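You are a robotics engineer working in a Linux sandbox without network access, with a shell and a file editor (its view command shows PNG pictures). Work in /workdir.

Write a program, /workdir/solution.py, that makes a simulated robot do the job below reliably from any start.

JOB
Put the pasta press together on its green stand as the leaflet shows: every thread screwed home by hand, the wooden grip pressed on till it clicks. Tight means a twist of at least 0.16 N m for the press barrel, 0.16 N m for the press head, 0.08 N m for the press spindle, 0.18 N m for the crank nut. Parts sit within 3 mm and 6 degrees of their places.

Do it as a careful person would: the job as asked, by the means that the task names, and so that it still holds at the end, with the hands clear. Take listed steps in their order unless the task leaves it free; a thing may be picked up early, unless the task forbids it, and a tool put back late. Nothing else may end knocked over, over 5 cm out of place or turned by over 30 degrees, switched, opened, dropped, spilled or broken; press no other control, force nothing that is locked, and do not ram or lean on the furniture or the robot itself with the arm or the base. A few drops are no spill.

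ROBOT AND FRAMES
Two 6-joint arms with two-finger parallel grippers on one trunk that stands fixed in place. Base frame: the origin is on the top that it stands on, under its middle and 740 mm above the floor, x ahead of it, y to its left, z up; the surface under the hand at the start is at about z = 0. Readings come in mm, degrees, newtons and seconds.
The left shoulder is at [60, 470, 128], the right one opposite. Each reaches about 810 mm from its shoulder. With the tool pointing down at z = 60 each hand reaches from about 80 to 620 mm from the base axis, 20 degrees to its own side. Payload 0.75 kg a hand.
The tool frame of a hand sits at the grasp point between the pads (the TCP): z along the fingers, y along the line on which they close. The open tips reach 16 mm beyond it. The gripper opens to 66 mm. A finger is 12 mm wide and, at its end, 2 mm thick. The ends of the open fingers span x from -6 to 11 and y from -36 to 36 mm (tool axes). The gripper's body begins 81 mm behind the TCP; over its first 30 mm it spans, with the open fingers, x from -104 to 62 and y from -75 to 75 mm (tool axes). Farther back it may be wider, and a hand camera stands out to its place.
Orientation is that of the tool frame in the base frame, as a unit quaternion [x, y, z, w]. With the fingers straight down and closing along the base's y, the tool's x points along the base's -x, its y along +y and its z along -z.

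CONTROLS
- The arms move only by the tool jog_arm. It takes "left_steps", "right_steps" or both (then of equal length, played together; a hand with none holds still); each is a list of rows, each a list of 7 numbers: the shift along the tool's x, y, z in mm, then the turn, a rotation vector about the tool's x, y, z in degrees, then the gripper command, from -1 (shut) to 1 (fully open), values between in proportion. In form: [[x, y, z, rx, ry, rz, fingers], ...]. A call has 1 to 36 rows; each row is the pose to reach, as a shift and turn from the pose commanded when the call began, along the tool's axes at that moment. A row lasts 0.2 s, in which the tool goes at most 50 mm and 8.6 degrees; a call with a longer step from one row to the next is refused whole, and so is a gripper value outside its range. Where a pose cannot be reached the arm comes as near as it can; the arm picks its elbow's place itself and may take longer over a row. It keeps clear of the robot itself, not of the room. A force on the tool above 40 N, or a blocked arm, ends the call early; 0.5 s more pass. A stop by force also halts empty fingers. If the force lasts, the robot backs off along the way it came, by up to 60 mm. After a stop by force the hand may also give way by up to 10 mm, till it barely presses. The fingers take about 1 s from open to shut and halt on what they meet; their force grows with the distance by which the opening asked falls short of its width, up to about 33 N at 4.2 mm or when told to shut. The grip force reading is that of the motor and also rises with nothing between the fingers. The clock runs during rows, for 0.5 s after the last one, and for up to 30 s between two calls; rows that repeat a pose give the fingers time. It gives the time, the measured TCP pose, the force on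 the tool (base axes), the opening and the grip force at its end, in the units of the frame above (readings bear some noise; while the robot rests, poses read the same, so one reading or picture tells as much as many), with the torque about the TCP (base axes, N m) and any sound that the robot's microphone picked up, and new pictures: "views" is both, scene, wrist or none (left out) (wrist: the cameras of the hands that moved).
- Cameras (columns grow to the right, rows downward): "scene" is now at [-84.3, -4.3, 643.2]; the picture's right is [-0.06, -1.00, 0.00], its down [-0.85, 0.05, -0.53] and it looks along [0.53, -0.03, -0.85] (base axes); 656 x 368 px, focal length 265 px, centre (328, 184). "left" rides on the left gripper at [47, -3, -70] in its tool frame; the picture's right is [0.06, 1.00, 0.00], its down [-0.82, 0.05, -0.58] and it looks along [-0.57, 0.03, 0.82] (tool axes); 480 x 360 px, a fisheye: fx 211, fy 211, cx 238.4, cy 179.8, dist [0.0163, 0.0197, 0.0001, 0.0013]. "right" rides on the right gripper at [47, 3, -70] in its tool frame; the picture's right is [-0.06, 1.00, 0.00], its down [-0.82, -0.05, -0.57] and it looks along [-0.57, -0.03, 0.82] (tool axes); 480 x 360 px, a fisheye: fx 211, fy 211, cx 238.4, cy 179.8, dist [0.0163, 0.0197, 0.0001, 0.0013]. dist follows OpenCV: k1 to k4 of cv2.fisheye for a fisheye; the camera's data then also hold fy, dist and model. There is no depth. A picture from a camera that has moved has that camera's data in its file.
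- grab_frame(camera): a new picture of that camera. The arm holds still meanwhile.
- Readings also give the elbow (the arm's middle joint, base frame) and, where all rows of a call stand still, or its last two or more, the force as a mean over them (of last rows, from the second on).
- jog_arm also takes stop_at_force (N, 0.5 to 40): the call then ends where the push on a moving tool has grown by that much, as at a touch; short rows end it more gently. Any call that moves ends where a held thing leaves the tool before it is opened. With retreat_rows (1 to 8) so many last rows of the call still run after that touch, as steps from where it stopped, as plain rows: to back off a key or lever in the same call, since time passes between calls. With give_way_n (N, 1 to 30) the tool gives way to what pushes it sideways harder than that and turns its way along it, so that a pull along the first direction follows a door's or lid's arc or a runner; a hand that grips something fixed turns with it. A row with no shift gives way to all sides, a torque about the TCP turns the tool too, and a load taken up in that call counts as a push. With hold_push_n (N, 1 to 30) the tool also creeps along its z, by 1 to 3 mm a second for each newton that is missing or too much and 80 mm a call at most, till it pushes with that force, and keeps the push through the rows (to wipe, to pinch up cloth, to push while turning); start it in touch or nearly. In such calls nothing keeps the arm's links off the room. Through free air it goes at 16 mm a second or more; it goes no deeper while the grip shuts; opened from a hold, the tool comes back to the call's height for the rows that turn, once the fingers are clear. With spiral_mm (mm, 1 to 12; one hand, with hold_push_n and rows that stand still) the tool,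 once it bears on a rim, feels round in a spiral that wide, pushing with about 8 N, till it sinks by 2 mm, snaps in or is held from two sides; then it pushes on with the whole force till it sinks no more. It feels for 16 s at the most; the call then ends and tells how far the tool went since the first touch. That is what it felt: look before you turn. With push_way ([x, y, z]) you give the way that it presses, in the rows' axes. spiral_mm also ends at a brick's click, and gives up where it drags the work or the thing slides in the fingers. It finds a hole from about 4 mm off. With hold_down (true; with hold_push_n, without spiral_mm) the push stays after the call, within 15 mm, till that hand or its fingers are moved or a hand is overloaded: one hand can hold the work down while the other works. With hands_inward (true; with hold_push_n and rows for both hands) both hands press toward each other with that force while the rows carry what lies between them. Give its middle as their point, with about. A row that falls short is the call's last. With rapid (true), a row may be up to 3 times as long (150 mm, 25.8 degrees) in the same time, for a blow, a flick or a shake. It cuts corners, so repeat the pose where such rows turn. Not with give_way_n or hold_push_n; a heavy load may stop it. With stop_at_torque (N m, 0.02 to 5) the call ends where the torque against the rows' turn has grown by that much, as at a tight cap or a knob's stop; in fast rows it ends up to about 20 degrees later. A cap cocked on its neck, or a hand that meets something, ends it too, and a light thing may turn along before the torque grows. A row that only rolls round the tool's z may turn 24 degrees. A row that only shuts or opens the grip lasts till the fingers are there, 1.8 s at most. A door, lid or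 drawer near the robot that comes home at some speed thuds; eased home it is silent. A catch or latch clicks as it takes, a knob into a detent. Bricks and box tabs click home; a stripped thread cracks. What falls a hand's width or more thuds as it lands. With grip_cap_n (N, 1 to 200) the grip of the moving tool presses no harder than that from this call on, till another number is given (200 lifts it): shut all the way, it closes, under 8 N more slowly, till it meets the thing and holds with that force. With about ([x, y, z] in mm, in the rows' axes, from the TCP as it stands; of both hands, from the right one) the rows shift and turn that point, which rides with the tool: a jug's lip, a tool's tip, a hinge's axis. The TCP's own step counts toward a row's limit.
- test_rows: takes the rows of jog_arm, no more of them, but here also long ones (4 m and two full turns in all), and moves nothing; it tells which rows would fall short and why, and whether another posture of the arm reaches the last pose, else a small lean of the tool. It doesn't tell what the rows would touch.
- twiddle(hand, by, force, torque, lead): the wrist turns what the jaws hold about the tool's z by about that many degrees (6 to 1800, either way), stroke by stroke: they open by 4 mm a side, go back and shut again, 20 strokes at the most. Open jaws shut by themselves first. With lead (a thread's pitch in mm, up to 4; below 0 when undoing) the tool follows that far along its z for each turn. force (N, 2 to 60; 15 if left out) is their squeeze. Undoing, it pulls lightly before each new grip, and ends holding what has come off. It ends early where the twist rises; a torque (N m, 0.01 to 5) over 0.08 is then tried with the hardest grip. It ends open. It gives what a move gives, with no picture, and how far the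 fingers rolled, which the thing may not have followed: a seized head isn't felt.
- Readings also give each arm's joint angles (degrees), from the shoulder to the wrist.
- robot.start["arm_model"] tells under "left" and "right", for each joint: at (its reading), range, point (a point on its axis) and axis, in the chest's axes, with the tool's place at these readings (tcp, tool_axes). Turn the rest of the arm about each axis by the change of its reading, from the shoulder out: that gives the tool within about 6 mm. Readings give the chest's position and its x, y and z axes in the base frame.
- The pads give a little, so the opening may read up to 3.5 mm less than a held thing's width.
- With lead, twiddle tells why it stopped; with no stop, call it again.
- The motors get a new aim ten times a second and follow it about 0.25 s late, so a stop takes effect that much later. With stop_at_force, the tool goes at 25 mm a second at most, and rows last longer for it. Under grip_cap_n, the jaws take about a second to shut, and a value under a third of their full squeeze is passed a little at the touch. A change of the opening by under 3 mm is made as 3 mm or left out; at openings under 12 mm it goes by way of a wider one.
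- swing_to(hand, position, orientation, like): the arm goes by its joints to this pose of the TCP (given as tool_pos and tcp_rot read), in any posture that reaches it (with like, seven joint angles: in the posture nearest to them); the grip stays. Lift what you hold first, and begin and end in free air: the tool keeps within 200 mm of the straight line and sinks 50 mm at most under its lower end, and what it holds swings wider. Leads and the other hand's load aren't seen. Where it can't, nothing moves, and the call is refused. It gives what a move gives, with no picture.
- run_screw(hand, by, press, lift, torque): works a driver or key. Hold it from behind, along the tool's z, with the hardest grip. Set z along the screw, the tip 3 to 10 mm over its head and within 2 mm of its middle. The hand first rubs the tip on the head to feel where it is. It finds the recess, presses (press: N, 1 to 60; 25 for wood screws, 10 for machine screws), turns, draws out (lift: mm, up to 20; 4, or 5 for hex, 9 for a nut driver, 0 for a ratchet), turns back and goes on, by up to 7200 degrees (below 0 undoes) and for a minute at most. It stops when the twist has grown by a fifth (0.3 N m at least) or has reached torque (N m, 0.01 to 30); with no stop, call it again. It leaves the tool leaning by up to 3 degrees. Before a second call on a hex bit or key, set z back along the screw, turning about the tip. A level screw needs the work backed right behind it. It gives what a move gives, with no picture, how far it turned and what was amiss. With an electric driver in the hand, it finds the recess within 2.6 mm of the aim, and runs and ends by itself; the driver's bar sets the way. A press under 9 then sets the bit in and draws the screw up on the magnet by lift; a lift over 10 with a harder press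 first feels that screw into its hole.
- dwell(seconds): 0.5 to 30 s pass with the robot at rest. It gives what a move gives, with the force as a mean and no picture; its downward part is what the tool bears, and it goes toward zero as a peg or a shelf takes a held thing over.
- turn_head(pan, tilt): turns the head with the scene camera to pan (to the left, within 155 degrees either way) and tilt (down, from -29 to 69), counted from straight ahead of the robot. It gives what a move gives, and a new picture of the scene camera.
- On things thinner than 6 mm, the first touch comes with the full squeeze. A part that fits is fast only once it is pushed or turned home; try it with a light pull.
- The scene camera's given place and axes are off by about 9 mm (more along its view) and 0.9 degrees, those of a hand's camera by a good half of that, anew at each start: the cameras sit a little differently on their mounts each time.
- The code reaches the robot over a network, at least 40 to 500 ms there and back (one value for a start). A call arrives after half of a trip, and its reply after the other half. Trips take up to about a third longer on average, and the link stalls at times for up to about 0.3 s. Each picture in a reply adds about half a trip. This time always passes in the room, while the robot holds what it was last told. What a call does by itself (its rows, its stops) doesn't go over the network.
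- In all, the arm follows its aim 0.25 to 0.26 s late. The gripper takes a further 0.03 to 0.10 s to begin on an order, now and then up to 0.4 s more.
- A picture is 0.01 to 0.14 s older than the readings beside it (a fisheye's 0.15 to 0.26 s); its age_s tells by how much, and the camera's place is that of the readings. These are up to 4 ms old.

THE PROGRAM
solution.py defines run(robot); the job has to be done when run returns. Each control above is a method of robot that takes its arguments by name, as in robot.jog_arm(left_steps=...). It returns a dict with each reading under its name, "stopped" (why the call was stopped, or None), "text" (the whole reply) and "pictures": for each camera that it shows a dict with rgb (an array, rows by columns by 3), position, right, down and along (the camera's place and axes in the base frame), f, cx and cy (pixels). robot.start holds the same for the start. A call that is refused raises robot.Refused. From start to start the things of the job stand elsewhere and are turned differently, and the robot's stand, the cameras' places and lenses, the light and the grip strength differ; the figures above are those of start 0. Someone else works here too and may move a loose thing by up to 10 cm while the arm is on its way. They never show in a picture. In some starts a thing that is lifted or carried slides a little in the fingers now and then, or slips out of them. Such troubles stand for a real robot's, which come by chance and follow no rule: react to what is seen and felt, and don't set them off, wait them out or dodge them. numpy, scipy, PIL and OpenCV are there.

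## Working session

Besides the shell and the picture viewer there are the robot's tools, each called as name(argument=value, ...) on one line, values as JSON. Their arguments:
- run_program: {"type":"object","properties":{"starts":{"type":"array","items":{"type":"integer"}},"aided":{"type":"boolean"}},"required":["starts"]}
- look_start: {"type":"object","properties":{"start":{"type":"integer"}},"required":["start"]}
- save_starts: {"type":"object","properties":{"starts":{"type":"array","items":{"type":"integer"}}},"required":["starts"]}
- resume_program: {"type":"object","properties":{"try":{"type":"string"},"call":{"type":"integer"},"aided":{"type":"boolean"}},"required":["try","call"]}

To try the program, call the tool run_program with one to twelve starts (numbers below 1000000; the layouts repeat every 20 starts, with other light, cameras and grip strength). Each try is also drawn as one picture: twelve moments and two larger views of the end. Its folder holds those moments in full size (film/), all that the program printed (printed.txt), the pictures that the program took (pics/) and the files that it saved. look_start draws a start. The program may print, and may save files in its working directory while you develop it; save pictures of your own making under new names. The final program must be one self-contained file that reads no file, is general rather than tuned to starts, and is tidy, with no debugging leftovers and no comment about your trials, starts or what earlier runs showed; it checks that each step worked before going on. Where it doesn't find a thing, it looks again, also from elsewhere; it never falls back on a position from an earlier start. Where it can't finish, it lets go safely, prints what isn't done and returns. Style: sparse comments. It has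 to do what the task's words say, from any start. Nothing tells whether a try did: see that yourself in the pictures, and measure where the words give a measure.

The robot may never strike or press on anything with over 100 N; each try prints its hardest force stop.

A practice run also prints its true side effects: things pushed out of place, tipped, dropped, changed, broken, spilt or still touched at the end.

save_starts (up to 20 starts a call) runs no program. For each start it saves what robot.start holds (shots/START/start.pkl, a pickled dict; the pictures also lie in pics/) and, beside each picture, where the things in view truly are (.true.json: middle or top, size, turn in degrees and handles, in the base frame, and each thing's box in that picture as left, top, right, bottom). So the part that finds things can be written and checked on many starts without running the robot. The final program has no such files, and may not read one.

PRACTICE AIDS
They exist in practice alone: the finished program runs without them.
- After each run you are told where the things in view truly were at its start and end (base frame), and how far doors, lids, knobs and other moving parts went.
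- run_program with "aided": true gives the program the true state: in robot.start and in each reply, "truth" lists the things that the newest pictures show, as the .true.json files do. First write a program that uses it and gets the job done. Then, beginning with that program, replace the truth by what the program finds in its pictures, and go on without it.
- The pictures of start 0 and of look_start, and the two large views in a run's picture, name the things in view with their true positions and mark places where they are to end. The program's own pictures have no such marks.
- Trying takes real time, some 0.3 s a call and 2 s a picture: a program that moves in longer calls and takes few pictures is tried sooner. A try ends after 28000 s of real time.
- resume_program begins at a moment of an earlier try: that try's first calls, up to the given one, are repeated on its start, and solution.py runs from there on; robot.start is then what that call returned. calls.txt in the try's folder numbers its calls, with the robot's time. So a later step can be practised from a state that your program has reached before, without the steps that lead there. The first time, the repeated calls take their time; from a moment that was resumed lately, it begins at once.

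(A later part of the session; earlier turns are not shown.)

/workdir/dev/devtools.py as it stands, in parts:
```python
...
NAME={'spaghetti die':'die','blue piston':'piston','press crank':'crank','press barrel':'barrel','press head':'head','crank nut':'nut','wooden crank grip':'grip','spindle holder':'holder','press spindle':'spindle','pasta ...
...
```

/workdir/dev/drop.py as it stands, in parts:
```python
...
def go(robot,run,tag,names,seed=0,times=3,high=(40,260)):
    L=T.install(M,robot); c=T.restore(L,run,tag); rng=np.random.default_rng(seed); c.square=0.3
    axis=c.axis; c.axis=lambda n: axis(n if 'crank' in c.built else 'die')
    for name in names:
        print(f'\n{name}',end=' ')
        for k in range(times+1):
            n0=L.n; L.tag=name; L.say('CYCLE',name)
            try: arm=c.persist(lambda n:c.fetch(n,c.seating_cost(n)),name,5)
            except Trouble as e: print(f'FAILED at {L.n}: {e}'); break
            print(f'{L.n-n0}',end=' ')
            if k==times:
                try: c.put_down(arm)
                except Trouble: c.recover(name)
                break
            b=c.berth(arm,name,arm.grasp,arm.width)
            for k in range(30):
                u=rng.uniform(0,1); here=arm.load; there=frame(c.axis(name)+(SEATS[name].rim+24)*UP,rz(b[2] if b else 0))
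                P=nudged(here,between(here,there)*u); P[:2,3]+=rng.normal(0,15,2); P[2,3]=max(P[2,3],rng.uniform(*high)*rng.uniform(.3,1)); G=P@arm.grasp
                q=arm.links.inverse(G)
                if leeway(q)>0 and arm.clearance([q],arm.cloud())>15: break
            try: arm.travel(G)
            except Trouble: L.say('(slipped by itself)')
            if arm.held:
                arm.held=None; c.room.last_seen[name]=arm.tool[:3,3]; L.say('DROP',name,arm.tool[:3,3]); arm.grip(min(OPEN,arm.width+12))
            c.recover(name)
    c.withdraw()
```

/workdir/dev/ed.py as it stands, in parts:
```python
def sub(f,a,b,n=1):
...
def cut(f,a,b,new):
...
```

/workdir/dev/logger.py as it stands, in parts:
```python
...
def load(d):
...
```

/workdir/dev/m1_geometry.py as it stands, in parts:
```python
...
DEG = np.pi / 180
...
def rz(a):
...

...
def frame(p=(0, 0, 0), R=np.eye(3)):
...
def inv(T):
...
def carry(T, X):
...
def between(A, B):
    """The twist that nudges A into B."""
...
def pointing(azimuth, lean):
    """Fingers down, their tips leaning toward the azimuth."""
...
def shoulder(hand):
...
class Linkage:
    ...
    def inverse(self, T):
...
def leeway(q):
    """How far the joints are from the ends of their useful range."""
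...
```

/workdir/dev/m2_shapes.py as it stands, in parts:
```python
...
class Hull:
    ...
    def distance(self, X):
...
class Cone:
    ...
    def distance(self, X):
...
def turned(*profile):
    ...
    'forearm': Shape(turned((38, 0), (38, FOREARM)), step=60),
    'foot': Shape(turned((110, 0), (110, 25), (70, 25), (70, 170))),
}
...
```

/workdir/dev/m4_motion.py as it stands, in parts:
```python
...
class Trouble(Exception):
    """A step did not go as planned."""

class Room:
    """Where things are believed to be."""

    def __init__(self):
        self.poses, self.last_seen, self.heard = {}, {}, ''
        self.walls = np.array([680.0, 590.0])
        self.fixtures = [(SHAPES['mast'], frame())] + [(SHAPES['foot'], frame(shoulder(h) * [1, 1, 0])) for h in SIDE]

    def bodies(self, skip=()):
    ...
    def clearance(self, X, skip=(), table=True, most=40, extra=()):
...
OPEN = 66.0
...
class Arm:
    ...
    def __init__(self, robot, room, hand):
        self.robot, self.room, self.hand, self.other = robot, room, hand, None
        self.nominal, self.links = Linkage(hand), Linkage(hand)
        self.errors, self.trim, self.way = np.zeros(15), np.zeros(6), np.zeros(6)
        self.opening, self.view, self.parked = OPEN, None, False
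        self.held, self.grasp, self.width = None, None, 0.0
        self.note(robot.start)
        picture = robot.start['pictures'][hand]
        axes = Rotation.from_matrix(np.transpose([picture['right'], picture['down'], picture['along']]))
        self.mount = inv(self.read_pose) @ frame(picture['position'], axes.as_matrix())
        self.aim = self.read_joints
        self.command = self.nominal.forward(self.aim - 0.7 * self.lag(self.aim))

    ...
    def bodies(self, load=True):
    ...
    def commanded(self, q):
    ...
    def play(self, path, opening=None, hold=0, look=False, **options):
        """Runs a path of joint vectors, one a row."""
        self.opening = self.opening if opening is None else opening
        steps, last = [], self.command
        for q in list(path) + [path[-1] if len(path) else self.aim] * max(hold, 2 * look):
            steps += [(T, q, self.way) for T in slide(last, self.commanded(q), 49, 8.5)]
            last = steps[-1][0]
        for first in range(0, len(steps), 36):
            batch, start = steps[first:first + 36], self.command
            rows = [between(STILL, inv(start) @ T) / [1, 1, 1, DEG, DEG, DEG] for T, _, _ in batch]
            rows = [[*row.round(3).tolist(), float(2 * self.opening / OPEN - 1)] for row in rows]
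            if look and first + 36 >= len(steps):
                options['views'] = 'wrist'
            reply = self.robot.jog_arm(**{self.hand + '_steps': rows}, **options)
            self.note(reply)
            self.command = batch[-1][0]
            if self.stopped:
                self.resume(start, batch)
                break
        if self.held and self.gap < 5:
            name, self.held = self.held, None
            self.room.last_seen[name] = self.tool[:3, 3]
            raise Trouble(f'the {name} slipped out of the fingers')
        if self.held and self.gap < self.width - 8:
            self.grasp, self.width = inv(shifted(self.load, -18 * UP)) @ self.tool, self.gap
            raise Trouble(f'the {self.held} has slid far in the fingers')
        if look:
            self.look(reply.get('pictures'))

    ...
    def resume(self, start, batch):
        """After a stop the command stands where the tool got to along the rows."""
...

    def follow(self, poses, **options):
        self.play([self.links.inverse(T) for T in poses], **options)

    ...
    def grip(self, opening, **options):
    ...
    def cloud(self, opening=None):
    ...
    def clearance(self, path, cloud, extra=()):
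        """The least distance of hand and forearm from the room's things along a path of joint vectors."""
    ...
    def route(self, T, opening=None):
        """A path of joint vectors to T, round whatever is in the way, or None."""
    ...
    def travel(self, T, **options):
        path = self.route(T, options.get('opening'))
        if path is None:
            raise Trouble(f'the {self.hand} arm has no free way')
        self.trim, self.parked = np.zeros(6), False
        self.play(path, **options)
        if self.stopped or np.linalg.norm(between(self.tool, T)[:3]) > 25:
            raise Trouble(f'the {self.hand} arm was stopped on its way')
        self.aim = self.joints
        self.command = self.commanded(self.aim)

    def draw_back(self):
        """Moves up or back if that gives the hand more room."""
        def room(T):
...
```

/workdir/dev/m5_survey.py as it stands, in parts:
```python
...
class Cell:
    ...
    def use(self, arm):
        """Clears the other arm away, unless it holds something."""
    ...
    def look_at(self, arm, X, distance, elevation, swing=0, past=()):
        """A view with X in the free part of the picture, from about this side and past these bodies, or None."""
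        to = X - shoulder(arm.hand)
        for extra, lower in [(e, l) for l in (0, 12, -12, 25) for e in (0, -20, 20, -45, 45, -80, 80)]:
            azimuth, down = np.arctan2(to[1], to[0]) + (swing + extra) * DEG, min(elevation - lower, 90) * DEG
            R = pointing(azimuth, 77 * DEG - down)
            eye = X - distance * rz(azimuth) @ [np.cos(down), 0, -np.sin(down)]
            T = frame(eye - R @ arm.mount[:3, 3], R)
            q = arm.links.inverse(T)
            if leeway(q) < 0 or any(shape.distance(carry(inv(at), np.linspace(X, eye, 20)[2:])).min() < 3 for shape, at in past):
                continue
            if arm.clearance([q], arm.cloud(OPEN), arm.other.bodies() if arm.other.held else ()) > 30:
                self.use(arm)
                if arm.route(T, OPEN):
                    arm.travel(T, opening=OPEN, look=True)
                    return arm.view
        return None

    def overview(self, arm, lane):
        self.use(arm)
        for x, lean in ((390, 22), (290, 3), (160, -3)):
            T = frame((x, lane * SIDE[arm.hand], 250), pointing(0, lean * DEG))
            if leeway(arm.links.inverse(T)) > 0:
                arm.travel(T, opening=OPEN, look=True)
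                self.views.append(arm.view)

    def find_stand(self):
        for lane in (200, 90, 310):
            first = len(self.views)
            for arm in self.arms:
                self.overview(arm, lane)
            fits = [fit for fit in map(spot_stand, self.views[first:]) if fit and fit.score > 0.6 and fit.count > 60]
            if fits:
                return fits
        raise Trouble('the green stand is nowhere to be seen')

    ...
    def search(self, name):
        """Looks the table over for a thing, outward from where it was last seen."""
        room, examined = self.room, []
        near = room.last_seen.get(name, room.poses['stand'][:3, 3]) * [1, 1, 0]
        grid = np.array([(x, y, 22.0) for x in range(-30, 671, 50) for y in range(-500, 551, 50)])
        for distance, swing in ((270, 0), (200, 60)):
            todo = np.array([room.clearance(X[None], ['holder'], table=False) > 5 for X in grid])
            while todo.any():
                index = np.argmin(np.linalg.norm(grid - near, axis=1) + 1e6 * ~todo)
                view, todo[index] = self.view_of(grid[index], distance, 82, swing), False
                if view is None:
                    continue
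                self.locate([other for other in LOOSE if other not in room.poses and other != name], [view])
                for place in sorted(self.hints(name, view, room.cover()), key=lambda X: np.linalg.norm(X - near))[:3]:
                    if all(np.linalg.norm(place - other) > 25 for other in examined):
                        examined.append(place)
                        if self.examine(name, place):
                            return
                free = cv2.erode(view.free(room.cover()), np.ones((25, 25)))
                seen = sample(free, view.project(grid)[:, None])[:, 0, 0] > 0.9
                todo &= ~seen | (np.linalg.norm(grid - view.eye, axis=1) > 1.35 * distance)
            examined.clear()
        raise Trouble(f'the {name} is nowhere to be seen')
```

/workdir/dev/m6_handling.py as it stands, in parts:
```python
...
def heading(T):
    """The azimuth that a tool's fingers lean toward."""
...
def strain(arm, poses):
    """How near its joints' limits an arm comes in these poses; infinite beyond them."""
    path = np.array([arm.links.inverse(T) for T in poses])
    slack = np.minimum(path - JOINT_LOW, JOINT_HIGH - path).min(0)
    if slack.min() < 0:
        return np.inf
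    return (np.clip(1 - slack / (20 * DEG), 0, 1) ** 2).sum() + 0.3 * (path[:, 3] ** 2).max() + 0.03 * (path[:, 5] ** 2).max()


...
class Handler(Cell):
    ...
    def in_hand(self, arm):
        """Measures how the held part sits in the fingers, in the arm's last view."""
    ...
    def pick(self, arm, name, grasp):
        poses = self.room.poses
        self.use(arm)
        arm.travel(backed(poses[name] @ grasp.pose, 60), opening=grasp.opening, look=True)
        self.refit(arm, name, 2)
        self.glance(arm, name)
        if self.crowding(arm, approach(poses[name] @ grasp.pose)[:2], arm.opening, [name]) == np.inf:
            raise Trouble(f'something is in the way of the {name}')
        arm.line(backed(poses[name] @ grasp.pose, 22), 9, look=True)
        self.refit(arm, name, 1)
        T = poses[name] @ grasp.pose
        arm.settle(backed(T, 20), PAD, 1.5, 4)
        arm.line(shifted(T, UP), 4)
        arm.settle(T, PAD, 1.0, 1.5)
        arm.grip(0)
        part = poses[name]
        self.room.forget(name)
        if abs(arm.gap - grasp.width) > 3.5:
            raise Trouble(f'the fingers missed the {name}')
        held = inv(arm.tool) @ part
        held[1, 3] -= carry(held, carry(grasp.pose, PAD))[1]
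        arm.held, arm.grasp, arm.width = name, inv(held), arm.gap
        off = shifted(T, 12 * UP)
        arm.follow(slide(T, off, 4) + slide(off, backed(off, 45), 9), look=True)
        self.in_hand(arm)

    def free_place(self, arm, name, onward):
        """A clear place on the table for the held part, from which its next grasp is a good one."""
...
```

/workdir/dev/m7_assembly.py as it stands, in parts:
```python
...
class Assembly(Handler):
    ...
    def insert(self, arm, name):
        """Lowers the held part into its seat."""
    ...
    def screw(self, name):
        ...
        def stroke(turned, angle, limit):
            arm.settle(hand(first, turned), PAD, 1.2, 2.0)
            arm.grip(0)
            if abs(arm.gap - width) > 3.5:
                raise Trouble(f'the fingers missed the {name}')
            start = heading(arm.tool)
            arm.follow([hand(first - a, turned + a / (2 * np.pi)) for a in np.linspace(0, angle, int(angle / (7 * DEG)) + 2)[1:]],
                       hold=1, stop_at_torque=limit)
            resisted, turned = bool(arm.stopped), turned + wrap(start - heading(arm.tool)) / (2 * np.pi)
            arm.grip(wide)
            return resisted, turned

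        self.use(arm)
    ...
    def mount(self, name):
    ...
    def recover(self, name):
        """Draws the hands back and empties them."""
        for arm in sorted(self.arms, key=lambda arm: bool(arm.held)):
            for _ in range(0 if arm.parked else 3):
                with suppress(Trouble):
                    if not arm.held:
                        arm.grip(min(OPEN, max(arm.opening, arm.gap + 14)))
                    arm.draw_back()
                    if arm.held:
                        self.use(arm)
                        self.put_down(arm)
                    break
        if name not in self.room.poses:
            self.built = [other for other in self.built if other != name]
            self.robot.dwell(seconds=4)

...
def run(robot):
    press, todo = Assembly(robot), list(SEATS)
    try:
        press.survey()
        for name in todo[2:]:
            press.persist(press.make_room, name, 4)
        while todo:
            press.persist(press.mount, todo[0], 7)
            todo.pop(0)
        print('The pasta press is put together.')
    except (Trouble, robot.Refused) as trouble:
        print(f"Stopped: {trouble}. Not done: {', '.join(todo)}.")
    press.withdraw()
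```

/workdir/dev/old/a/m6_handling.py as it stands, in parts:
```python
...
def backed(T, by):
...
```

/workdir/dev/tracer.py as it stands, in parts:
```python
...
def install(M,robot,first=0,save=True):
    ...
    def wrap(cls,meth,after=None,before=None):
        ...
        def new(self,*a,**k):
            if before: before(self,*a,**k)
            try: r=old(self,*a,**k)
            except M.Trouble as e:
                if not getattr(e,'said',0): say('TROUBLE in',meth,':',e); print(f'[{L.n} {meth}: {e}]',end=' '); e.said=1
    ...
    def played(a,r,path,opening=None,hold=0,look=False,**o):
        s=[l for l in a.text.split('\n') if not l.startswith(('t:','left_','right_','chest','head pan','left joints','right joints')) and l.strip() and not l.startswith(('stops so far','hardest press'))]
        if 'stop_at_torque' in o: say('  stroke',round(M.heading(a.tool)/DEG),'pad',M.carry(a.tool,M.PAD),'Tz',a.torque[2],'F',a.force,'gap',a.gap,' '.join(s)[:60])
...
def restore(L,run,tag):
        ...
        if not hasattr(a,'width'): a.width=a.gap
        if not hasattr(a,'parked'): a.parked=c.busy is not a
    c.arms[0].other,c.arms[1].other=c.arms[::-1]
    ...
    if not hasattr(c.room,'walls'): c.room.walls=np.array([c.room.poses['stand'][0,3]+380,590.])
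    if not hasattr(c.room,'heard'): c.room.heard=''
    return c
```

```bash
cd /workdir/dev; python3 - <<'E'
from ed import *
sub('m2_shapes.py',"turned((110, 0), (110, 25), (70, 25), (70, 170))","turned((110, 0), (110, 25), (70, 25), (70, 60), (85, 90), (85, 220))")
sub('m4_motion.py','''class Room:''','''class DeadEnd(Exception):
    """The job cannot be finished."""


class Room:''')
sub('m4_motion.py',"self.opening, self.view, self.parked = OPEN, None, False","self.opening, self.view, self.parked, self.failed = OPEN, None, False, []")
sub('m4_motion.py','''                self.resume(start, batch)
                break
''','''                self.resume(start, batch)
                break
            if 'out of reach' in self.text:
                short = np.abs(self.joints - batch[-1][1]).max() > 4 * DEG
                self.anchor()
                if short:
                    raise Trouble(f'the {self.hand} arm falls short')
''')
sub('m4_motion.py','''    def follow(self, poses''','''    def anchor(self):
        """Reckons the command anew from the readings."""
        self.aim, self.trim = self.joints, np.zeros(6)
        self.command = self.commanded(self.aim)

    def follow(self, poses''')
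sub('m4_motion.py','''        if self.stopped or np.linalg.norm(between(self.tool, T)[:3]) > 25:
            raise Trouble(f'the {self.hand} arm was stopped on its way')
        self.aim = self.joints
        self.command = self.commanded(self.aim)
''','''        if not self.stopped:
            self.anchor()
        if self.stopped or np.linalg.norm(between(self.tool, T)[:3]) > 25:
            raise Trouble(f'the {self.hand} arm was stopped on its way')
''')
cut('m5_survey.py','        to = X - shoulder(arm.hand)\n        for extra','    def overview','''        to = X - shoulder(arm.hand)
        for lower, extra in () if arm.held else product((0, 12, -12, 25), (0, -20, 20, -45, 45, -80, 80)):
            azimuth, down = np.arctan2(to[1], to[0]) + (swing + extra) * DEG, min(elevation - lower, 90) * DEG
            R = pointing(azimuth, 77 * DEG - down)
            eye = X - distance * rz(azimuth) @ [np.cos(down), 0, -np.sin(down)]
            T = frame(eye - R @ arm.mount[:3, 3], R)
            q = arm.links.inverse(T)
            if leeway(q) < 0 or any(shape.distance(carry(inv(at), np.linspace(X, eye, 20)[2:])).min() < 3 for shape, at in past):
                continue
            if arm.clearance([q], arm.cloud(OPEN), arm.other.bodies() if arm.other.held else ()) > 30:
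                self.use(arm)
                if arm.route(T, OPEN):
                    with suppress(Trouble):
                        arm.travel(T, opening=OPEN, look=True)
                        return arm.view
                    arm.draw_back()
                    break
        return None

''')
sub('m5_survey.py',"raise Trouble(f'the {name} is nowhere to be seen')","raise DeadEnd(f'the {name} is nowhere to be seen')")
sub('m6_handling.py','''    """How near its joints' limits an arm comes in these poses; infinite beyond them."""''','''    """How near an arm comes to its joints' limits, or to a grasp that has failed; infinite beyond the limits."""''')
sub('m6_handling.py','''    return (np.clip(1 - slack / (20 * DEG), 0, 1) ** 2).sum() + 0.3 * (path[:, 3] ** 2).max() + 0.03 * (path[:, 5] ** 2).max()
''','''    return ((np.clip(1 - slack / (20 * DEG), 0, 1) ** 2).sum() + (path ** 2).max(0) @ [0, 0, 0, 0.3, 0, 0.03]
            + sum(np.abs(path[0] - q).max() < 8 * DEG for q in arm.failed))
''')
sub('m6_handling.py','''        self.use(arm)
        arm.travel(backed(poses[name] @ grasp.pose, 60)''','''        self.use(arm)
        arm.failed.append(arm.links.inverse(poses[name] @ grasp.pose))
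        arm.travel(backed(poses[name] @ grasp.pose, 60)''')
sub('m6_handling.py','''9), look=True)
        self.in_hand(arm)
''','''9), look=True)
        self.in_hand(arm)
        arm.failed.pop()
''')
sub('m7_assembly.py','''            resisted, turned = bool(arm.stopped), turned + wrap(start - heading(arm.tool)) / (2 * np.pi)
            arm.grip(wide)
            return resisted, turned
''','''            stop, turned = arm.stopped, turned + wrap(start - heading(arm.tool)) / (2 * np.pi)
            arm.grip(wide)
            if stop and 'torque' not in stop:
                raise Trouble(f'the hand was stopped while it turned the {name}')
            return bool(stop), turned
''')
sub('m7_assembly.py','''        if name not in self.room.poses:
            self.built = [other''','''        for arm in self.arms:
            if arm.held:
                raise DeadEnd(f'the {arm.held} cannot be put down')
        if name not in self.room.poses:
            self.built = [other''')
sub('m7_assembly.py',"except (Trouble, robot.Refused) as trouble:","except (Trouble, DeadEnd, robot.Refused) as trouble:")
sub('tracer.py',"        if not hasattr(a,'parked')","        if not hasattr(a,'failed'): a.failed=[]\n        if not hasattr(a,'parked')")
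sub('tracer.py',"    if not hasattr(c.room,'heard')","    c.room.fixtures=type(c.room)().fixtures\n    if not hasattr(c.room,'heard')")
sub('tracer.py',"'hardest press'))]","'hardest press'))]")
sub('drop.py',"            n0=L.n; L.tag=name;","            if L.n>700: print('ABORT'); return\n            n0=L.n; L.tag=name;")
sub('res.py',"except M.Trouble as e","except (M.Trouble,M.DeadEnd) as e")
E
grep -n "Trouble(" m5_survey.py; cat logger.py; cp full.py ../solution.py; python3 -c "import m7_assembly"
```

```text
65:        raise Trouble('the green stand is nowhere to be seen')
94:            raise Trouble('the cameras cannot be calibrated on the stand')
import pickle, zlib
class Log:
    def __init__(self, robot, first=0):
        self._r = robot; self.start = robot.start; self.Refused = robot.Refused
        self._f = open('log.pkl', 'wb'); self.n = first; self.tag = ''; self.extra = None; self.truth = {}; self.last = robot.start
        self._put('start', {}, robot.start)
    def _put(self, name, kw, r):
        for t in r.get('truth') or []: self.truth[t['name']] = t
        pickle.dump((name, dict(kw, extra=self.extra, n=self.n), r, self.tag), self._f); self._f.flush()
    def __getattr__(self, name):
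        if name.startswith('_'): raise AttributeError(name)
        def call(**kw):
            try:
                r = getattr(self._r, name)(**kw)
            except self._r.Refused as e:
                self._put(name, kw, {'refused': str(e)}); raise
            self.n += 1
            if 't' in r: self.last = r
            self._put(name, kw, r)
            return r
        return call
def load(d):
    import glob
    if isinstance(d, int): d = sorted(glob.glob(f'/workdir/runs/{d:03d}_*'))[0]
    out = []
    with open(d + '/log.pkl', 'rb') as f:
        while True:
            try: out.append(pickle.load(f))
            except (EOFError, pickle.UnpicklingError): return out
```

run_program(starts=[106,107,108,110,111,112], aided=true)

```text
start 106: the program ran to its end; ended at 1298 s after 581 calls; force stops 0; side effects: none; picture: runs/043_start106/film.png
truly, at the start (base frame, mm): spaghetti die middle [424.0, 350.0, 8.0], turned -139.0 degrees; blue piston middle [120.0, 139.0, 31.0], turned -180.0 degrees; press crank middle [196.0, 36.0, 17.0], turned 108.0 degrees; press barrel middle [492.0, 89.0, 27.0], turned -7.0 degrees; press head middle [402.0, 254.0, 17.0], turned -120.0 degrees; press spindle middle [294.0, -186.0, 13.0], turned -151.0 degrees; crank nut middle [409.0, -195.0, 7.0], turned 39.0 degrees; wooden crank grip middle [518.0, -302.0, 12.0], turned -32.0 degrees
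truly, at the end (base frame, mm): press crank middle [368.0, -2.0, 246.0], turned -61.0 degrees; press barrel middle [350.0, 30.0, 136.0], turned 20.0 degrees; press head middle [350.0, 30.0, 194.0], turned -161.0 degrees; press spindle middle [350.0, 30.0, 212.0], turned 30.0 degrees; crank nut middle [350.0, 30.0, 248.0], turned -66.0 degrees; wooden crank grip middle [387.0, -36.0, 267.0], turned -120.0 degrees; spindle holder middle [420.0, -120.0, 16.0], turned -90.0 degrees
[grip hung] The pasta press is put together.

start 107: the program ran to its end; ended at 1307 s after 573 calls; force stops 0; side effects: none; picture: runs/043_start107/film.png
truly, at the start (base frame, mm): spaghetti die middle [93.0, 8.0, 8.0], turned 107.0 degrees; blue piston middle [245.0, -40.0, 31.0], turned -175.0 degrees; press crank middle [480.0, -325.0, 17.0], turned -164.0 degrees; press barrel middle [477.0, 68.0, 27.0], turned -79.0 degrees; press head middle [283.0, 317.0, 17.0], turned -108.0 degrees; press spindle middle [450.0, -38.0, 13.0], turned -149.0 degrees; crank nut middle [256.0, -117.0, 7.0], turned -113.0 degrees; wooden crank grip middle [264.0, -191.0, 12.0], turned -135.0 degrees; spindle holder middle [420.0, -170.0, 16.0], turned -90.0 degrees; pasta press leaflet middle [650.0, 47.0, 133.0], turned -91.0 degrees
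truly, at the end (base frame, mm): press crank middle [347.0, 16.0, 246.0], turned 94.0 degrees; press barrel middle [350.0, -20.0, 136.0], turned -110.0 degrees; press head middle [350.0, -20.0, 194.0], turned 118.0 degrees; press spindle middle [350.0, -20.0, 212.0], turned -85.0 degrees; crank nut middle [350.0, -20.0, 248.0], turned -80.0 degrees; wooden crank grip middle [344.0, 56.0, 267.0], turned -105.0 degrees; spindle holder middle [420.0, -170.0, 16.0], turned -90.0 degrees
[crank hung] The pasta press is put together.

start 108: the program ran to its end; ended at 1316 s after 585 calls; force stops 0; side effects: none; picture: runs/043_start108/film.png
truly, at the start (base frame, mm): spaghetti die middle [351.0, 193.0, 8.0], turned 178.0 degrees; blue piston middle [193.0, 78.0, 31.0], turned 158.0 degrees; press crank middle [218.0, -142.0, 17.0], turned -39.0 degrees; press barrel middle [412.0, 309.0, 27.0], turned 179.0 degrees; press head middle [122.0, -60.0, 17.0], turned -4.0 degrees; press spindle middle [140.0, -248.0, 13.0], turned 133.0 degrees; crank nut middle [263.0, -252.0, 7.0], turned -75.0 degrees; wooden crank grip middle [436.0, -107.0, 12.0], turned 168.0 degrees; spindle holder middle [370.0, -170.0, 16.0], turned -90.0 degrees; pasta press leaflet middle [603.0, -41.0, 133.0], turned -93.0 degrees
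truly, at the end (base frame, mm): press crank middle [323.0, 8.0, 246.0], turned 50.0 degrees; press barrel middle [300.0, -20.0, 136.0], turned -13.0 degrees; press head middle [300.0, -20.0, 194.0], turned 39.0 degrees; press spindle middle [300.0, -20.0, 212.0], turned 51.0 degrees; crank nut middle [300.0, -20.0, 248.0], turned -14.0 degrees; wooden crank grip middle [348.0, 38.0, 267.0], turned 143.0 degrees; spindle holder middle [370.0, -170.0, 16.0], turned -90.0 degrees
[grip hung] The pasta press is put together.

start 110: the program ran to its end; ended at 1446 s after 552 calls; force stops 0; side effects: none; picture: runs/043_start110/film.png
truly, at the start (base frame, mm): spaghetti die middle [257.0, 251.0, 8.0], turned -59.0 degrees; blue piston middle [228.0, 103.0, 31.0], turned -38.0 degrees; press crank middle [131.0, -120.0, 17.0], turned 97.0 degrees; press barrel middle [104.0, 220.0, 27.0], turned -160.0 degrees; press head middle [436.0, 272.0, 17.0], turned -60.0 degrees; press spindle middle [474.0, 22.0, 13.0], turned 84.0 degrees; crank nut middle [451.0, 149.0, 7.0], turned 123.0 degrees; wooden crank grip middle [391.0, -183.0, 12.0], turned 117.0 degrees; pasta press leaflet middle [645.0, 74.0, 133.0], turned -89.0 degrees; spindle holder middle [420.0, -70.0, 16.0], turned -90.0 degrees
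truly, at the end (base frame, mm): press crank middle [350.0, 44.0, 246.0], turned -90.0 degrees; press barrel middle [350.0, 80.0, 136.0], turned -98.0 degrees; press head middle [350.0, 80.0, 194.0], turned -82.0 degrees; press spindle middle [350.0, 80.0, 212.0], turned 91.0 degrees; crank nut middle [350.0, 80.0, 248.0], turned -167.0 degrees; wooden crank grip middle [350.0, 4.0, 267.0], turned -117.0 degrees
[die hung] [piston hung] [347 refit: the crank is not where it was] [359 found crank t2] [crank hung] The pasta press is put together.

start 111: the program ran to its end; ended at 1191 s after 537 calls; force stops 0; side effects: none; picture: runs/043_start111/film.png
truly, at the start (base frame, mm): spaghetti die middle [182.0, 326.0, 8.0], turned -134.0 degrees; blue piston middle [350.0, 166.0, 31.0], turned 125.0 degrees; press crank middle [141.0, 75.0, 17.0], turned -60.0 degrees; press barrel middle [186.0, 214.0, 27.0], turned 90.0 degrees; press head middle [422.0, 27.0, 17.0], turned -37.0 degrees; press spindle middle [358.0, 269.0, 13.0], turned -131.0 degrees; crank nut middle [231.0, -122.0, 7.0], turned 42.0 degrees; wooden crank grip middle [351.0, -223.0, 12.0], turned 141.0 degrees; spindle holder middle [370.0, -120.0, 16.0], turned -90.0 degrees; pasta press leaflet middle [586.0, 62.0, 133.0], turned -93.0 degrees
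truly, at the end (base frame, mm): press crank middle [305.0, -6.0, 246.0], turned -82.0 degrees; press barrel middle [300.0, 30.0, 136.0], turned -103.0 degrees; press head middle [300.0, 30.0, 194.0], turned 7.0 degrees; press spindle middle [300.0, 30.0, 212.0], turned -81.0 degrees; crank nut middle [300.0, 30.0, 248.0], turned 50.0 degrees; wooden crank grip middle [310.0, -45.0, 267.0], turned -134.0 degrees; spindle holder middle [370.0, -120.0, 16.0], turned -90.0 degrees
[crank hung] The pasta press is put together.

start 112: the program ran to its end; ended at 1378 s after 563 calls; force stops 0; side effects: none; picture: runs/043_start112/film.png
truly, at the start (base frame, mm): spaghetti die middle [425.0, 201.0, 8.0], turned 12.0 degrees; blue piston middle [431.0, 76.0, 31.0], turned 0.0 degrees; press crank middle [310.0, -228.0, 17.0], turned -79.0 degrees; press barrel middle [360.0, 354.0, 27.0], turned 71.0 degrees; press head middle [154.0, 35.0, 17.0], turned 176.0 degrees; press spindle middle [168.0, 212.0, 13.0], turned 126.0 degrees; crank nut middle [482.0, -41.0, 7.0], turned 66.0 degrees; wooden crank grip middle [222.0, -112.0, 12.0], turned -63.0 degrees; spindle holder middle [370.0, -70.0, 16.0], turned -90.0 degrees; pasta press leaflet middle [615.0, 62.0, 133.0], turned -89.0 degrees
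truly, at the end (base frame, mm): press crank middle [323.0, 52.0, 246.0], turned -51.0 degrees; press barrel middle [300.0, 80.0, 136.0], turned -106.0 degrees; press head middle [300.0, 80.0, 194.0], turned 178.0 degrees; press spindle middle [300.0, 80.0, 212.0], turned -140.0 degrees; crank nut middle [300.0, 80.0, 248.0], turned 67.0 degrees; wooden crank grip middle [348.0, 21.0, 267.0], turned -114.0 degrees; spindle holder middle [370.0, -70.0, 16.0], turned -90.0 degrees
The pasta press is put together.
```

View /workdir/runs/043_start107/film.png

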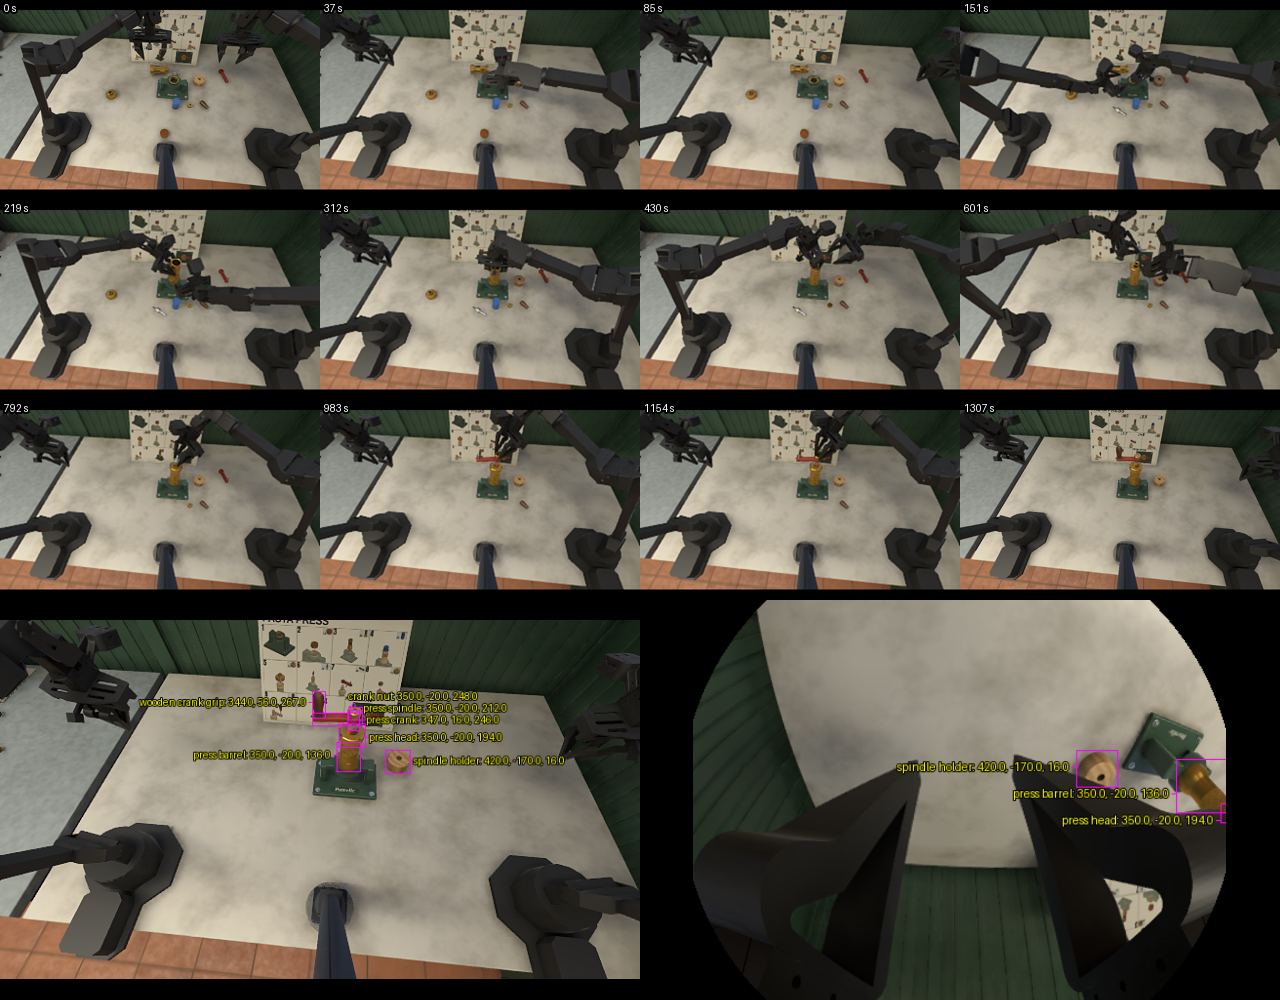

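```bash
cd /workdir; ls runs/043_start107 | head -80; ls runs/043_start107/film; ls v | head -50; cat runs/043_start107/printed.txt | tail
```

```text
calls.txt
film
film.png
log.pkl
m_048.png
m_054.png
m_063.png
m_088.png
m_091.png
m_100.png
m_160.png
m_163.png
m_171.png
m_185.png
m_188.png
m_198.png
m_260.png
m_263.png
m_272.png
m_375.png
m_379.png
m_386.png
m_388.png
m_409.png
m_412.png
m_420.png
m_539.png
m_542.png
m_553.png
pics
printed.txt
solution.py
state_barrel_65.pkl
state_barrel_screw_102.pkl
state_crank_347.pkl
state_crank_press_390.pkl
state_die_39.pkl
state_grip_516.pkl
state_grip_press_556.pkl
state_head_174.pkl
state_head_screw_200.pkl
state_nut_397.pkl
state_nut_screw_422.pkl
state_piston_149.pkl
state_spindle_249.pkl
state_spindle_screw_274.pkl
state_survey.pkl
trace.txt
00_0s.png
01_37s.png
02_85s.png
03_151s.png
04_219s.png
05_312s.png
06_430s.png
07_601s.png
08_792s.png
09_983s.png
10_1154s.png
11_1307s.png
006_start2.png
006_start4.png
006_start9.png
a.png
scenes0.png
scenes1.png
[crank hung] The pasta press is put together.
```

```bash
cd /workdir; for r in runs/043_*; do echo == $r; grep -E "sunk|scrub|TROUBLE|MOUNT|put down|square|crank turned" $r/trace.txt | awk '{ if ($3=="MOUNT") printf "\n%s %s: ",$1,$4; else if ($3=="sunk") printf "%s ",$4; else if ($3=="put") printf "putdown "; else printf "[%s] ",substr($0,index($0,$3),70)}'; echo; done
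```

```text
== runs/043_start106

23 die: True 
48 barrel: putdown True 
145 piston: True 
171 head: True 
247 spindle: True 
347 crank: [square 30.7 true [350.0, 30.0, 213.0] y32 t0] putdown True 
400 nut: True 
530 grip: [crank turned -1.7 -60.8 true [368.0, -2.0, 246.0] y-61 t0] False True 
== runs/043_start107
putdown 
39 die: True 
65 barrel: putdown True 
149 piston: True 
174 head: True 
249 spindle: True 
347 crank: [square 3.6 true [350.0, -20.0, 212.0] y-84 t0] putdown False True 
397 nut: True 
516 grip: [crank turned -1.4 93.8 true [347.0, 16.0, 246.0] y94 t0] putdown True 
== runs/043_start108

23 die: True 
46 barrel: putdown True 
141 piston: True 
168 head: True 
256 spindle: True 
360 crank: [square -35.0 true [300.0, -20.0, 213.0] y55 t0] True 
398 nut: True 
524 grip: [crank turned -4.9 49.7 true [323.0, 8.0, 246.0] y50 t0] putdown False True 
== runs/043_start110

23 die: False True 
50 barrel: True 
123 piston: False True 
152 head: True 
232 spindle: True 
327 crank: [square -2.1 true [350.0, 80.0, 212.0] y91 t0] putdown [TROUBLE in refit : the crank is not where it was] 
350 crank: [square -0.2 true [350.0, 80.0, 212.0] y91 t0] False True 
390 nut: True 
509 grip: [crank turned -0.3 -89.7 true [350.0, 44.0, 246.0] y-90 t0] True 
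== runs/043_start111

23 die: True 
47 barrel: putdown True 
130 piston: True 
156 head: True 
235 spindle: True 
332 crank: [square 11.9 true [300.0, 30.0, 213.0] y-79 t0] False True 
376 nut: True 
499 grip: [crank turned -3.9 -82.2 true [305.0, -6.0, 246.0] y-82 t0] True 
== runs/043_start112

23 die: True 
50 barrel: True 
127 piston: True 
154 head: True 
239 spindle: putdown True 
345 crank: [square 44.2 true [300.0, 80.0, 213.0] y-135 t0] putdown True 
399 nut: True 
521 grip: [crank turned -6.5 -51.9 true [323.0, 52.0, 246.0] y-51 t0] True 
```

```bash
cd /workdir; for r in runs/043_*; do echo == $r; grep -E "  sight " $r/trace.txt | awk '{printf "%s %s z%s; ",$4,$5,$(NF-8)=="" ? "" : substr($0,index($0,"["),22)}' ; echo; done; grep -h "settle" runs/043_*/trace.txt | wc -l; grep -h "  text" runs/043_*/trace.txt | cut -c1-150 | head -20
```

```text
== runs/043_start106
die 0.97 z[ 0.5 -0.4 87.8] tilt ; barrel 0.89 z[-1.   0.1 91. ] tilt ; barrel 0.94 z[-0.3 -0.1 83.1] tilt ; head 0.86 z[ -0.6   0.7 185.2] ti; head 0.83 z[ -0.9  -0.  176.1] ti; spindle 0.86 z[ -0.5   0.3 205.3] ti; spindle 0.89 z[ -0.3   0.1 169.3] ti; crank 0.94 z[ -0.   -0.1 230.2] ti; crank 0.94 z[  0.1  -0.3 229.1] ti; nut 0.94 z[ -0.8  -0.9 250.4] ti; nut 0.91 z[ -0.   -0.1 240.1] ti; grip 0.94 z[ -0.8  -0.5 241.8] ti; grip 0.96 z[ -1.2  -0.1 241.3] ti; 
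== runs/043_start107
die 0.93 z[ 0.2 -0.9 88.8] tilt ; barrel 0.90 z[ 0.   0.5 91.2] tilt ; barrel 0.95 z[ 0.5 -0.4 83.3] tilt ; head 0.82 z[ -0.4   0.4 185.3] ti; head 0.88 z[  0.6  -1.1 176.3] ti; spindle 0.77 z[  0.    0.1 206. ] ti; spindle 0.87 z[  0.5  -0.3 168.9] ti; crank 0.99 z[  0.7  -0.1 228.4] ti; crank 0.98 z[  0.6  -0.  228.1] ti; nut 0.88 z[ -0.2  -1.7 249. ] ti; nut 0.92 z[  0.8  -0.5 240.1] ti; grip 0.95 z[  0.5  -1.1 241.1] ti; grip 0.98 z[ -0.5  -0.2 241.3] ti; 
== runs/043_start108
die 0.96 z[-0.1 -0.4 87.6] tilt ; barrel 0.89 z[-0.7  0.5 90.5] tilt ; barrel 0.93 z[-0.2  0.3 82.8] tilt ; head 0.81 z[ -0.6   0.3 185.4] ti; head 0.89 z[ -0.4  -1.  176.6] ti; spindle 0.81 z[ -0.6   0.4 205.6] ti; spindle 0.87 z[ -0.1  -0.4 170.1] ti; crank 0.97 z[ -0.6   0.4 228.1] ti; crank 0.95 z[ -0.4   0.5 228.1] ti; nut 0.92 z[ -1.1  -0.8 249.1] ti; nut 0.88 z[ -0.6  -0.5 241.6] ti; grip 0.89 z[ -0.4   0.5 241.7] ti; grip 0.96 z[ -1.    0.2 241.2] ti; 
== runs/043_start110
die 0.95 z[-0.  -0.2 88. ] tilt ; barrel 0.93 z[-0.3  1.  91.3] tilt ; barrel 0.90 z[ 0.1 -0.1 82.8] tilt ; head 0.88 z[ -0.5   0.3 184.7] ti; head 0.86 z[ -1.1  -0.4 176.1] ti; spindle 0.80 z[  0.3  -0.1 205.4] ti; spindle 0.89 z[ -0.3  -0.5 170.5] ti; crank 0.96 z[ -0.4  -0.4 228. ] ti; crank 0.98 z[ -0.3  -0.4 228.2] ti; nut 0.93 z[ -0.9   0.2 248.6] ti; nut 0.91 z[  0.3  -0.1 240. ] ti; grip 0.87 z[ -0.9  -0.7 241.5] ti; grip 0.99 z[ -1.1   0.1 240.6] ti; 
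== runs/043_start111
die 0.96 z[ 0.2 -0.4 88.5] tilt ; barrel 0.92 z[ 0.   0.2 91.8] tilt ; barrel 0.94 z[-0.6 -0.4 82.8] tilt ; head 0.82 z[ -1.5   0.4 185.7] ti; head 0.83 z[ -2.1  -0.1 176.4] ti; spindle 0.86 z[ -0.2   0.1 205.4] ti; spindle 0.77 z[ -0.2  -0.1 168.2] ti; crank 0.96 z[ -1.2  -0.5 228.9] ti; crank 0.97 z[ -1.3  -0.4 228.5] ti; nut 0.88 z[ -1.7  -0.1 248.5] ti; nut 0.91 z[ -0.3  -1.  239.6] ti; grip 0.93 z[ -1.   -0.  242.1] ti; grip 0.96 z[ -1.6   0.4 241.4] ti; 
== runs/043_start112
die 0.94 z[-0.3 -0.3 88.1] tilt ; barrel 0.93 z[ 0.7  0.4 91.1] tilt ; barrel 0.94 z[-0.1 -0.1 82.7] tilt ; head 0.87 z[ -1.1   0.6 185.3] ti; head 0.86 z[ -1.3   0.2 176.3] ti; spindle 0.81 z[ -0.3   0.  206.1] ti; spindle 0.81 z[ -0.4  -0.1 168.7] ti; crank 0.92 z[ -1.   -0.2 227.6] ti; crank 0.93 z[ -0.9  -0.5 227.8] ti; nut 0.89 z[ -1.3   0.6 248.8] ti; nut 0.91 z[ -0.4  -0.8 239.9] ti; grip 0.97 z[ -0.3  -0.7 241.9] ti; grip 0.98 z[ -0.8   0.7 240.3] ti; 
9
578 1289s   text heard: snap
570 1298s   text heard: snap
582 1307s   text heard: snap
549 1436s   text heard: snap
534 1183s   text heard: snap
560 1368s   text heard: snap
```

```bash
cd /workdir/dev; cat > turns.py <<'E'
"""dev only: true turn of each thread between engagement and the end, relative to its parent"""
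import sys,glob,re; sys.path.insert(0,'/workdir/dev')
from logger import load
from devtools import NAME
PAR={'barrel':None,'head':'barrel','spindle':'head','nut':'spindle'}; EXP={'barrel':180,'head':0,'spindle':180,'nut':0}
def check(run):
    tr=open(run+'/trace.txt').read().split('\n'); out=[]
    hist={}; T={}
    for name,kw,r,t in load(run):
        for x in r.get('truth') or []: T[NAME[x['name']]]=x; hist.setdefault(NAME[x['name']],[]).append((kw['n'],x['yaw'],x['centre'][2]))
    def at(p,n,after=False):
        h=hist[p]; c=[x for x in h if x[0]<=n]; return c[-1][1]
    for p in PAR:
        n0=[int(l.split()[0]) for l in tr if f' strokes {p} ' in l]
        if not n0: continue
        n0=n0[0]; rel=lambda n: at(p,n)-(at(PAR[p],n) if PAR[p] else 0)
        nd=[int(l.split()[0]) for l in tr if f' DONE {p} ' in l]
        w=lambda a:(a+180)%360-180
        S=[re.search(r'Tz (\S+)',l).group(1)+'*'*('stopped' in l) for l in tr if ' stroke ' in l and nd and n0<int(l.split()[0])<=nd[0]][-4:]
        out.append(f"{p} {w(rel(nd[0])-rel(n0)-EXP[p]) if nd else 0:.0f}/{w(rel(9999)-rel(n0)-EXP[p]):.0f} ({' '.join(S)})")
    print(run[-12:],' | '.join(out))
for a in sys.argv[1:]:
    for run in sorted(glob.glob(f'/workdir/runs/{a}*')): check(run)
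E
python3 turns.py 043 037
```

```text
043_start106 barrel -1/-1 (0.09 -0.28* -0.35* -0.03*) | head 1/1 (0.08 -0.26* -0.34* -0.06*) | spindle 2/0 (0.11 -0.19* -0.21* -0.21*) | nut -12/-12 (0.09 0.01* -0.22* -0.03*)
043_start107 barrel 1/1 (0.08 -0.24* -0.24* -0.02*) | head -1/-1 (0.11 -0.36* -0.35* -0.12*) | spindle 1/0 (0.11 -0.15* -0.18* -0.22*) | nut -10/-10 (0.13 -0.22* -0.2* 0.07)
043_start108 barrel 0/0 (0.08 -0.26* -0.35* 0.72) | head 0/0 (0.08 -0.35* -0.33* -0.14*) | spindle 4/0 (0.07 -0.19* -0.17* -0.27*) | nut -1/-1 (0.1 0.01* -0.21* 0.03*)
043_start110 barrel 0/0 (0.05 -0.23* -0.13* -0.02*) | head 0/0 (0.11 -0.3* -0.36* -0.15*) | spindle 0/0 (0.05 -0.13* -0.15* -0.18*) | nut -12/-12 (0.07 -0.16* -0.18* -0.15*)
043_start111 barrel -1/-1 (0.07 -0.24* -0.17* -0.13*) | head 0/0 (0.1 0.14* -0.35* -0.17*) | spindle 3/1 (0.01 -0.19* -0.21* -0.25*) | nut -11/-11 (0.18 -0.26* -0.21* -0.22*)
043_start112 barrel 1/1 (0.05 -0.27* -0.07* -0.08*) | head -15/-15 (0.22 -0.28* -0.32* -0.12*) | spindle 5/0 (0.05 -0.17* -0.18* -0.18*) | nut -12/-12 (0.19 -0.19* 0.02* 0.22)
s/037_start9 nut -71/-71 (0.0 -0.22* -0.19* 0.27)
```

```bash
cd /workdir/dev; cat > t24.py <<'E'
import sys; sys.path.insert(0,'/workdir/dev')
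from logger import load
from devtools import NAME
run,part,a,b=sys.argv[1],sys.argv[2],int(sys.argv[3]),int(sys.argv[4]); last=None
for name,kw,r,t in load('/workdir/runs/'+run):
    if a<=kw['n']<=b:
        T={NAME[x['name']]:x for x in r.get('truth') or []}
        h=[k for k in kw if k.endswith('_steps')]; h=h[0][:-6] if h else 'left'
        s=(T[part]['centre'],T[part]['yaw'],T[part]['tilt'],T.get('spindle',{}).get('yaw')) if part in T else None
        if s!=last or 'stop_at_torque' in kw: print(kw['n'],h,s,kw.get('stop_at_torque',''),r.get(h+'_wrist_torque'),r.get(h+'_finger_gap'),r.get(h+'_grip_force'),(r.get('stopped') or '')[:18])
        last=s
E
python3 t24.py 043_start106 nut 415 530; grep -n "strokes nut" ../runs/043_start10[68]/trace.txt
```

```text
415 right ([351.0, 30.0, 271.0], -53.0, 0, 31.0)  [-0.01, 0.08, 0.02] 23.2 32.7 
416 right ([351.0, 29.0, 267.0], -53.0, 0, 31.0)  [-0.05, 0.09, -0.01] 23.2 33.0 
417 right ([350.0, 29.0, 265.0], -53.0, 1, 31.0)  [-0.12, 0.0, -0.01] 23.2 33.0 
418 right ([350.0, 29.0, 266.0], -53.0, 1, 31.0)  [-0.13, 0.04, 0.01] 23.2 32.8 
419 right ([350.0, 30.0, 265.0], -53.0, 1, 31.0)  [-0.06, 0.06, 0.02] 23.2 32.9 
420 right ([350.0, 30.0, 264.0], -53.0, 1, 31.0)  [-0.11, 0.04, 0.03] 23.2 32.8 
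421 right ([350.0, 30.0, 259.0], -53.0, 1, 31.0)  [-0.1, 0.02, 0.01] 23.2 32.8 
422 right ([350.0, 30.0, 257.0], -53.0, 1, 31.0)  [-0.1, 0.0, 0.0] 23.2 32.7 
424 right ([350.0, 30.0, 255.0], -53.0, 0, 31.0)  [-0.07, 0.12, 0.03] 37.2 0.1 
432 left ([350.0, 30.0, 255.0], -174.0, 0, 31.0) 0.21 [0.0, -0.11, 0.1] 24.2 32.9 
438 left ([350.0, 30.0, 255.0], -177.0, 0, 31.0)  [-0.06, -0.08, -0.09] 24.8 33.4 
439 left ([350.0, 30.0, 254.0], 62.0, 0, 31.0) 0.21 [-0.07, -0.26, 0.07] 24.8 33.1 
443 left ([350.0, 30.0, 254.0], 61.0, 0, 31.0)  [0.05, -0.04, 0.0] 24.2 32.9 
444 left ([350.0, 30.0, 254.0], -58.0, 0, 31.0) 0.21 [-0.06, -0.17, 0.1] 24.2 33.1 
451 left ([350.0, 30.0, 253.0], 179.0, 0, 31.0) 0.21 [-0.12, -0.11, 0.1] 23.2 33.2 
452 left ([350.0, 30.0, 253.0], 178.0, 0, 31.0)  [0.05, -0.02, 0.04] 36.3 0.1 
454 left ([350.0, 30.0, 253.0], 177.0, 0, 31.0)  [-0.04, -0.04, -0.01] 24.8 32.8 
455 left ([350.0, 30.0, 253.0], 56.0, 0, 31.0) 0.21 [-0.17, -0.23, 0.05] 24.8 32.5 
459 left ([350.0, 30.0, 253.0], -63.0, 0, 31.0) 0.21 [-0.06, -0.11, 0.08] 24.8 33.6 
464 left ([350.0, 30.0, 253.0], -64.0, 0, 31.0)  [0.03, 0.08, 0.04] 23.2 33.2 
465 left ([350.0, 30.0, 252.0], 176.0, 0, 31.0) 0.21 [-0.07, -0.17, 0.07] 23.2 32.7 
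471 left ([350.0, 30.0, 252.0], 55.0, 0, 31.0) 0.21 [0.05, -0.03, 0.09] 24.5 33.5 
475 left ([350.0, 30.0, 251.0], -65.0, 0, 31.0) 0.21 [-0.13, -0.19, 0.1] 24.8 33.0 
479 left ([350.0, 30.0, 251.0], 175.0, 0, 31.0) 0.21 [-0.13, -0.09, 0.1] 23.2 33.0 
482 left ([350.0, 30.0, 251.0], 173.0, 0, 31.0)  [-0.05, -0.05, -0.07] 24.5 33.2 
483 left ([350.0, 30.0, 251.0], 51.0, 0, 31.0) 0.21 [-0.14, -0.11, 0.1] 24.5 32.7 
487 left ([350.0, 30.0, 250.0], -70.0, 0, 31.0) 0.21 [-0.02, -0.06, 0.06] 24.8 33.2 
491 left ([350.0, 30.0, 250.0], 174.0, 0, 31.0) 0.21 [0.0, -0.19, 0.11] 23.2 33.3 
494 left ([350.0, 30.0, 250.0], 172.0, 0, 31.0)  [0.0, 0.05, -0.04] 24.5 33.0 
495 left ([350.0, 30.0, 249.0], 51.0, 0, 31.0) 0.21 [-0.18, -0.1, 0.11] 24.2 32.9 
498 left ([350.0, 30.0, 249.0], 50.0, 0, 31.0)  [-0.02, -0.06, -0.04] 24.8 32.5 
499 left ([350.0, 30.0, 249.0], -70.0, 0, 31.0) 0.21 [-0.24, -0.19, 0.08] 24.8 32.6 
505 left ([350.0, 30.0, 248.0], 174.0, 0, 31.0) 0.21 [-0.08, -0.19, 0.08] 23.2 33.0 
509 left ([350.0, 30.0, 248.0], 52.0, 0, 31.0) 0.21 [-0.08, -0.21, 0.08] 24.5 32.8 
513 left ([350.0, 30.0, 248.0], -55.0, 0, 30.0) 0.21 [-0.06, -0.17, 0.09] 23.9 32.6 
517 left ([350.0, 30.0, 248.0], -62.0, 0, 30.0) 0.21 [-0.12, 0.02, 0.01] 23.9 32.9 stopped in row 3 (
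523 left ([350.0, 30.0, 248.0], -63.0, 0, 32.0) 0.21 [-0.2, 0.13, -0.22] 23.2 32.9 stopped in row 2 (
528 left ([350.0, 30.0, 248.0], -66.0, 0, 30.0) 0.44999999999999996 [-0.04, -0.08, -0.03] 23.6 32.9 stopped in row 3 (
../runs/043_start106/trace.txt:226:425 951s strokes nut left [  30.     2.8 -117.2]
../runs/043_start108/trace.txt:218:421 931s strokes nut right [ 25.  121.4   1.4]
```

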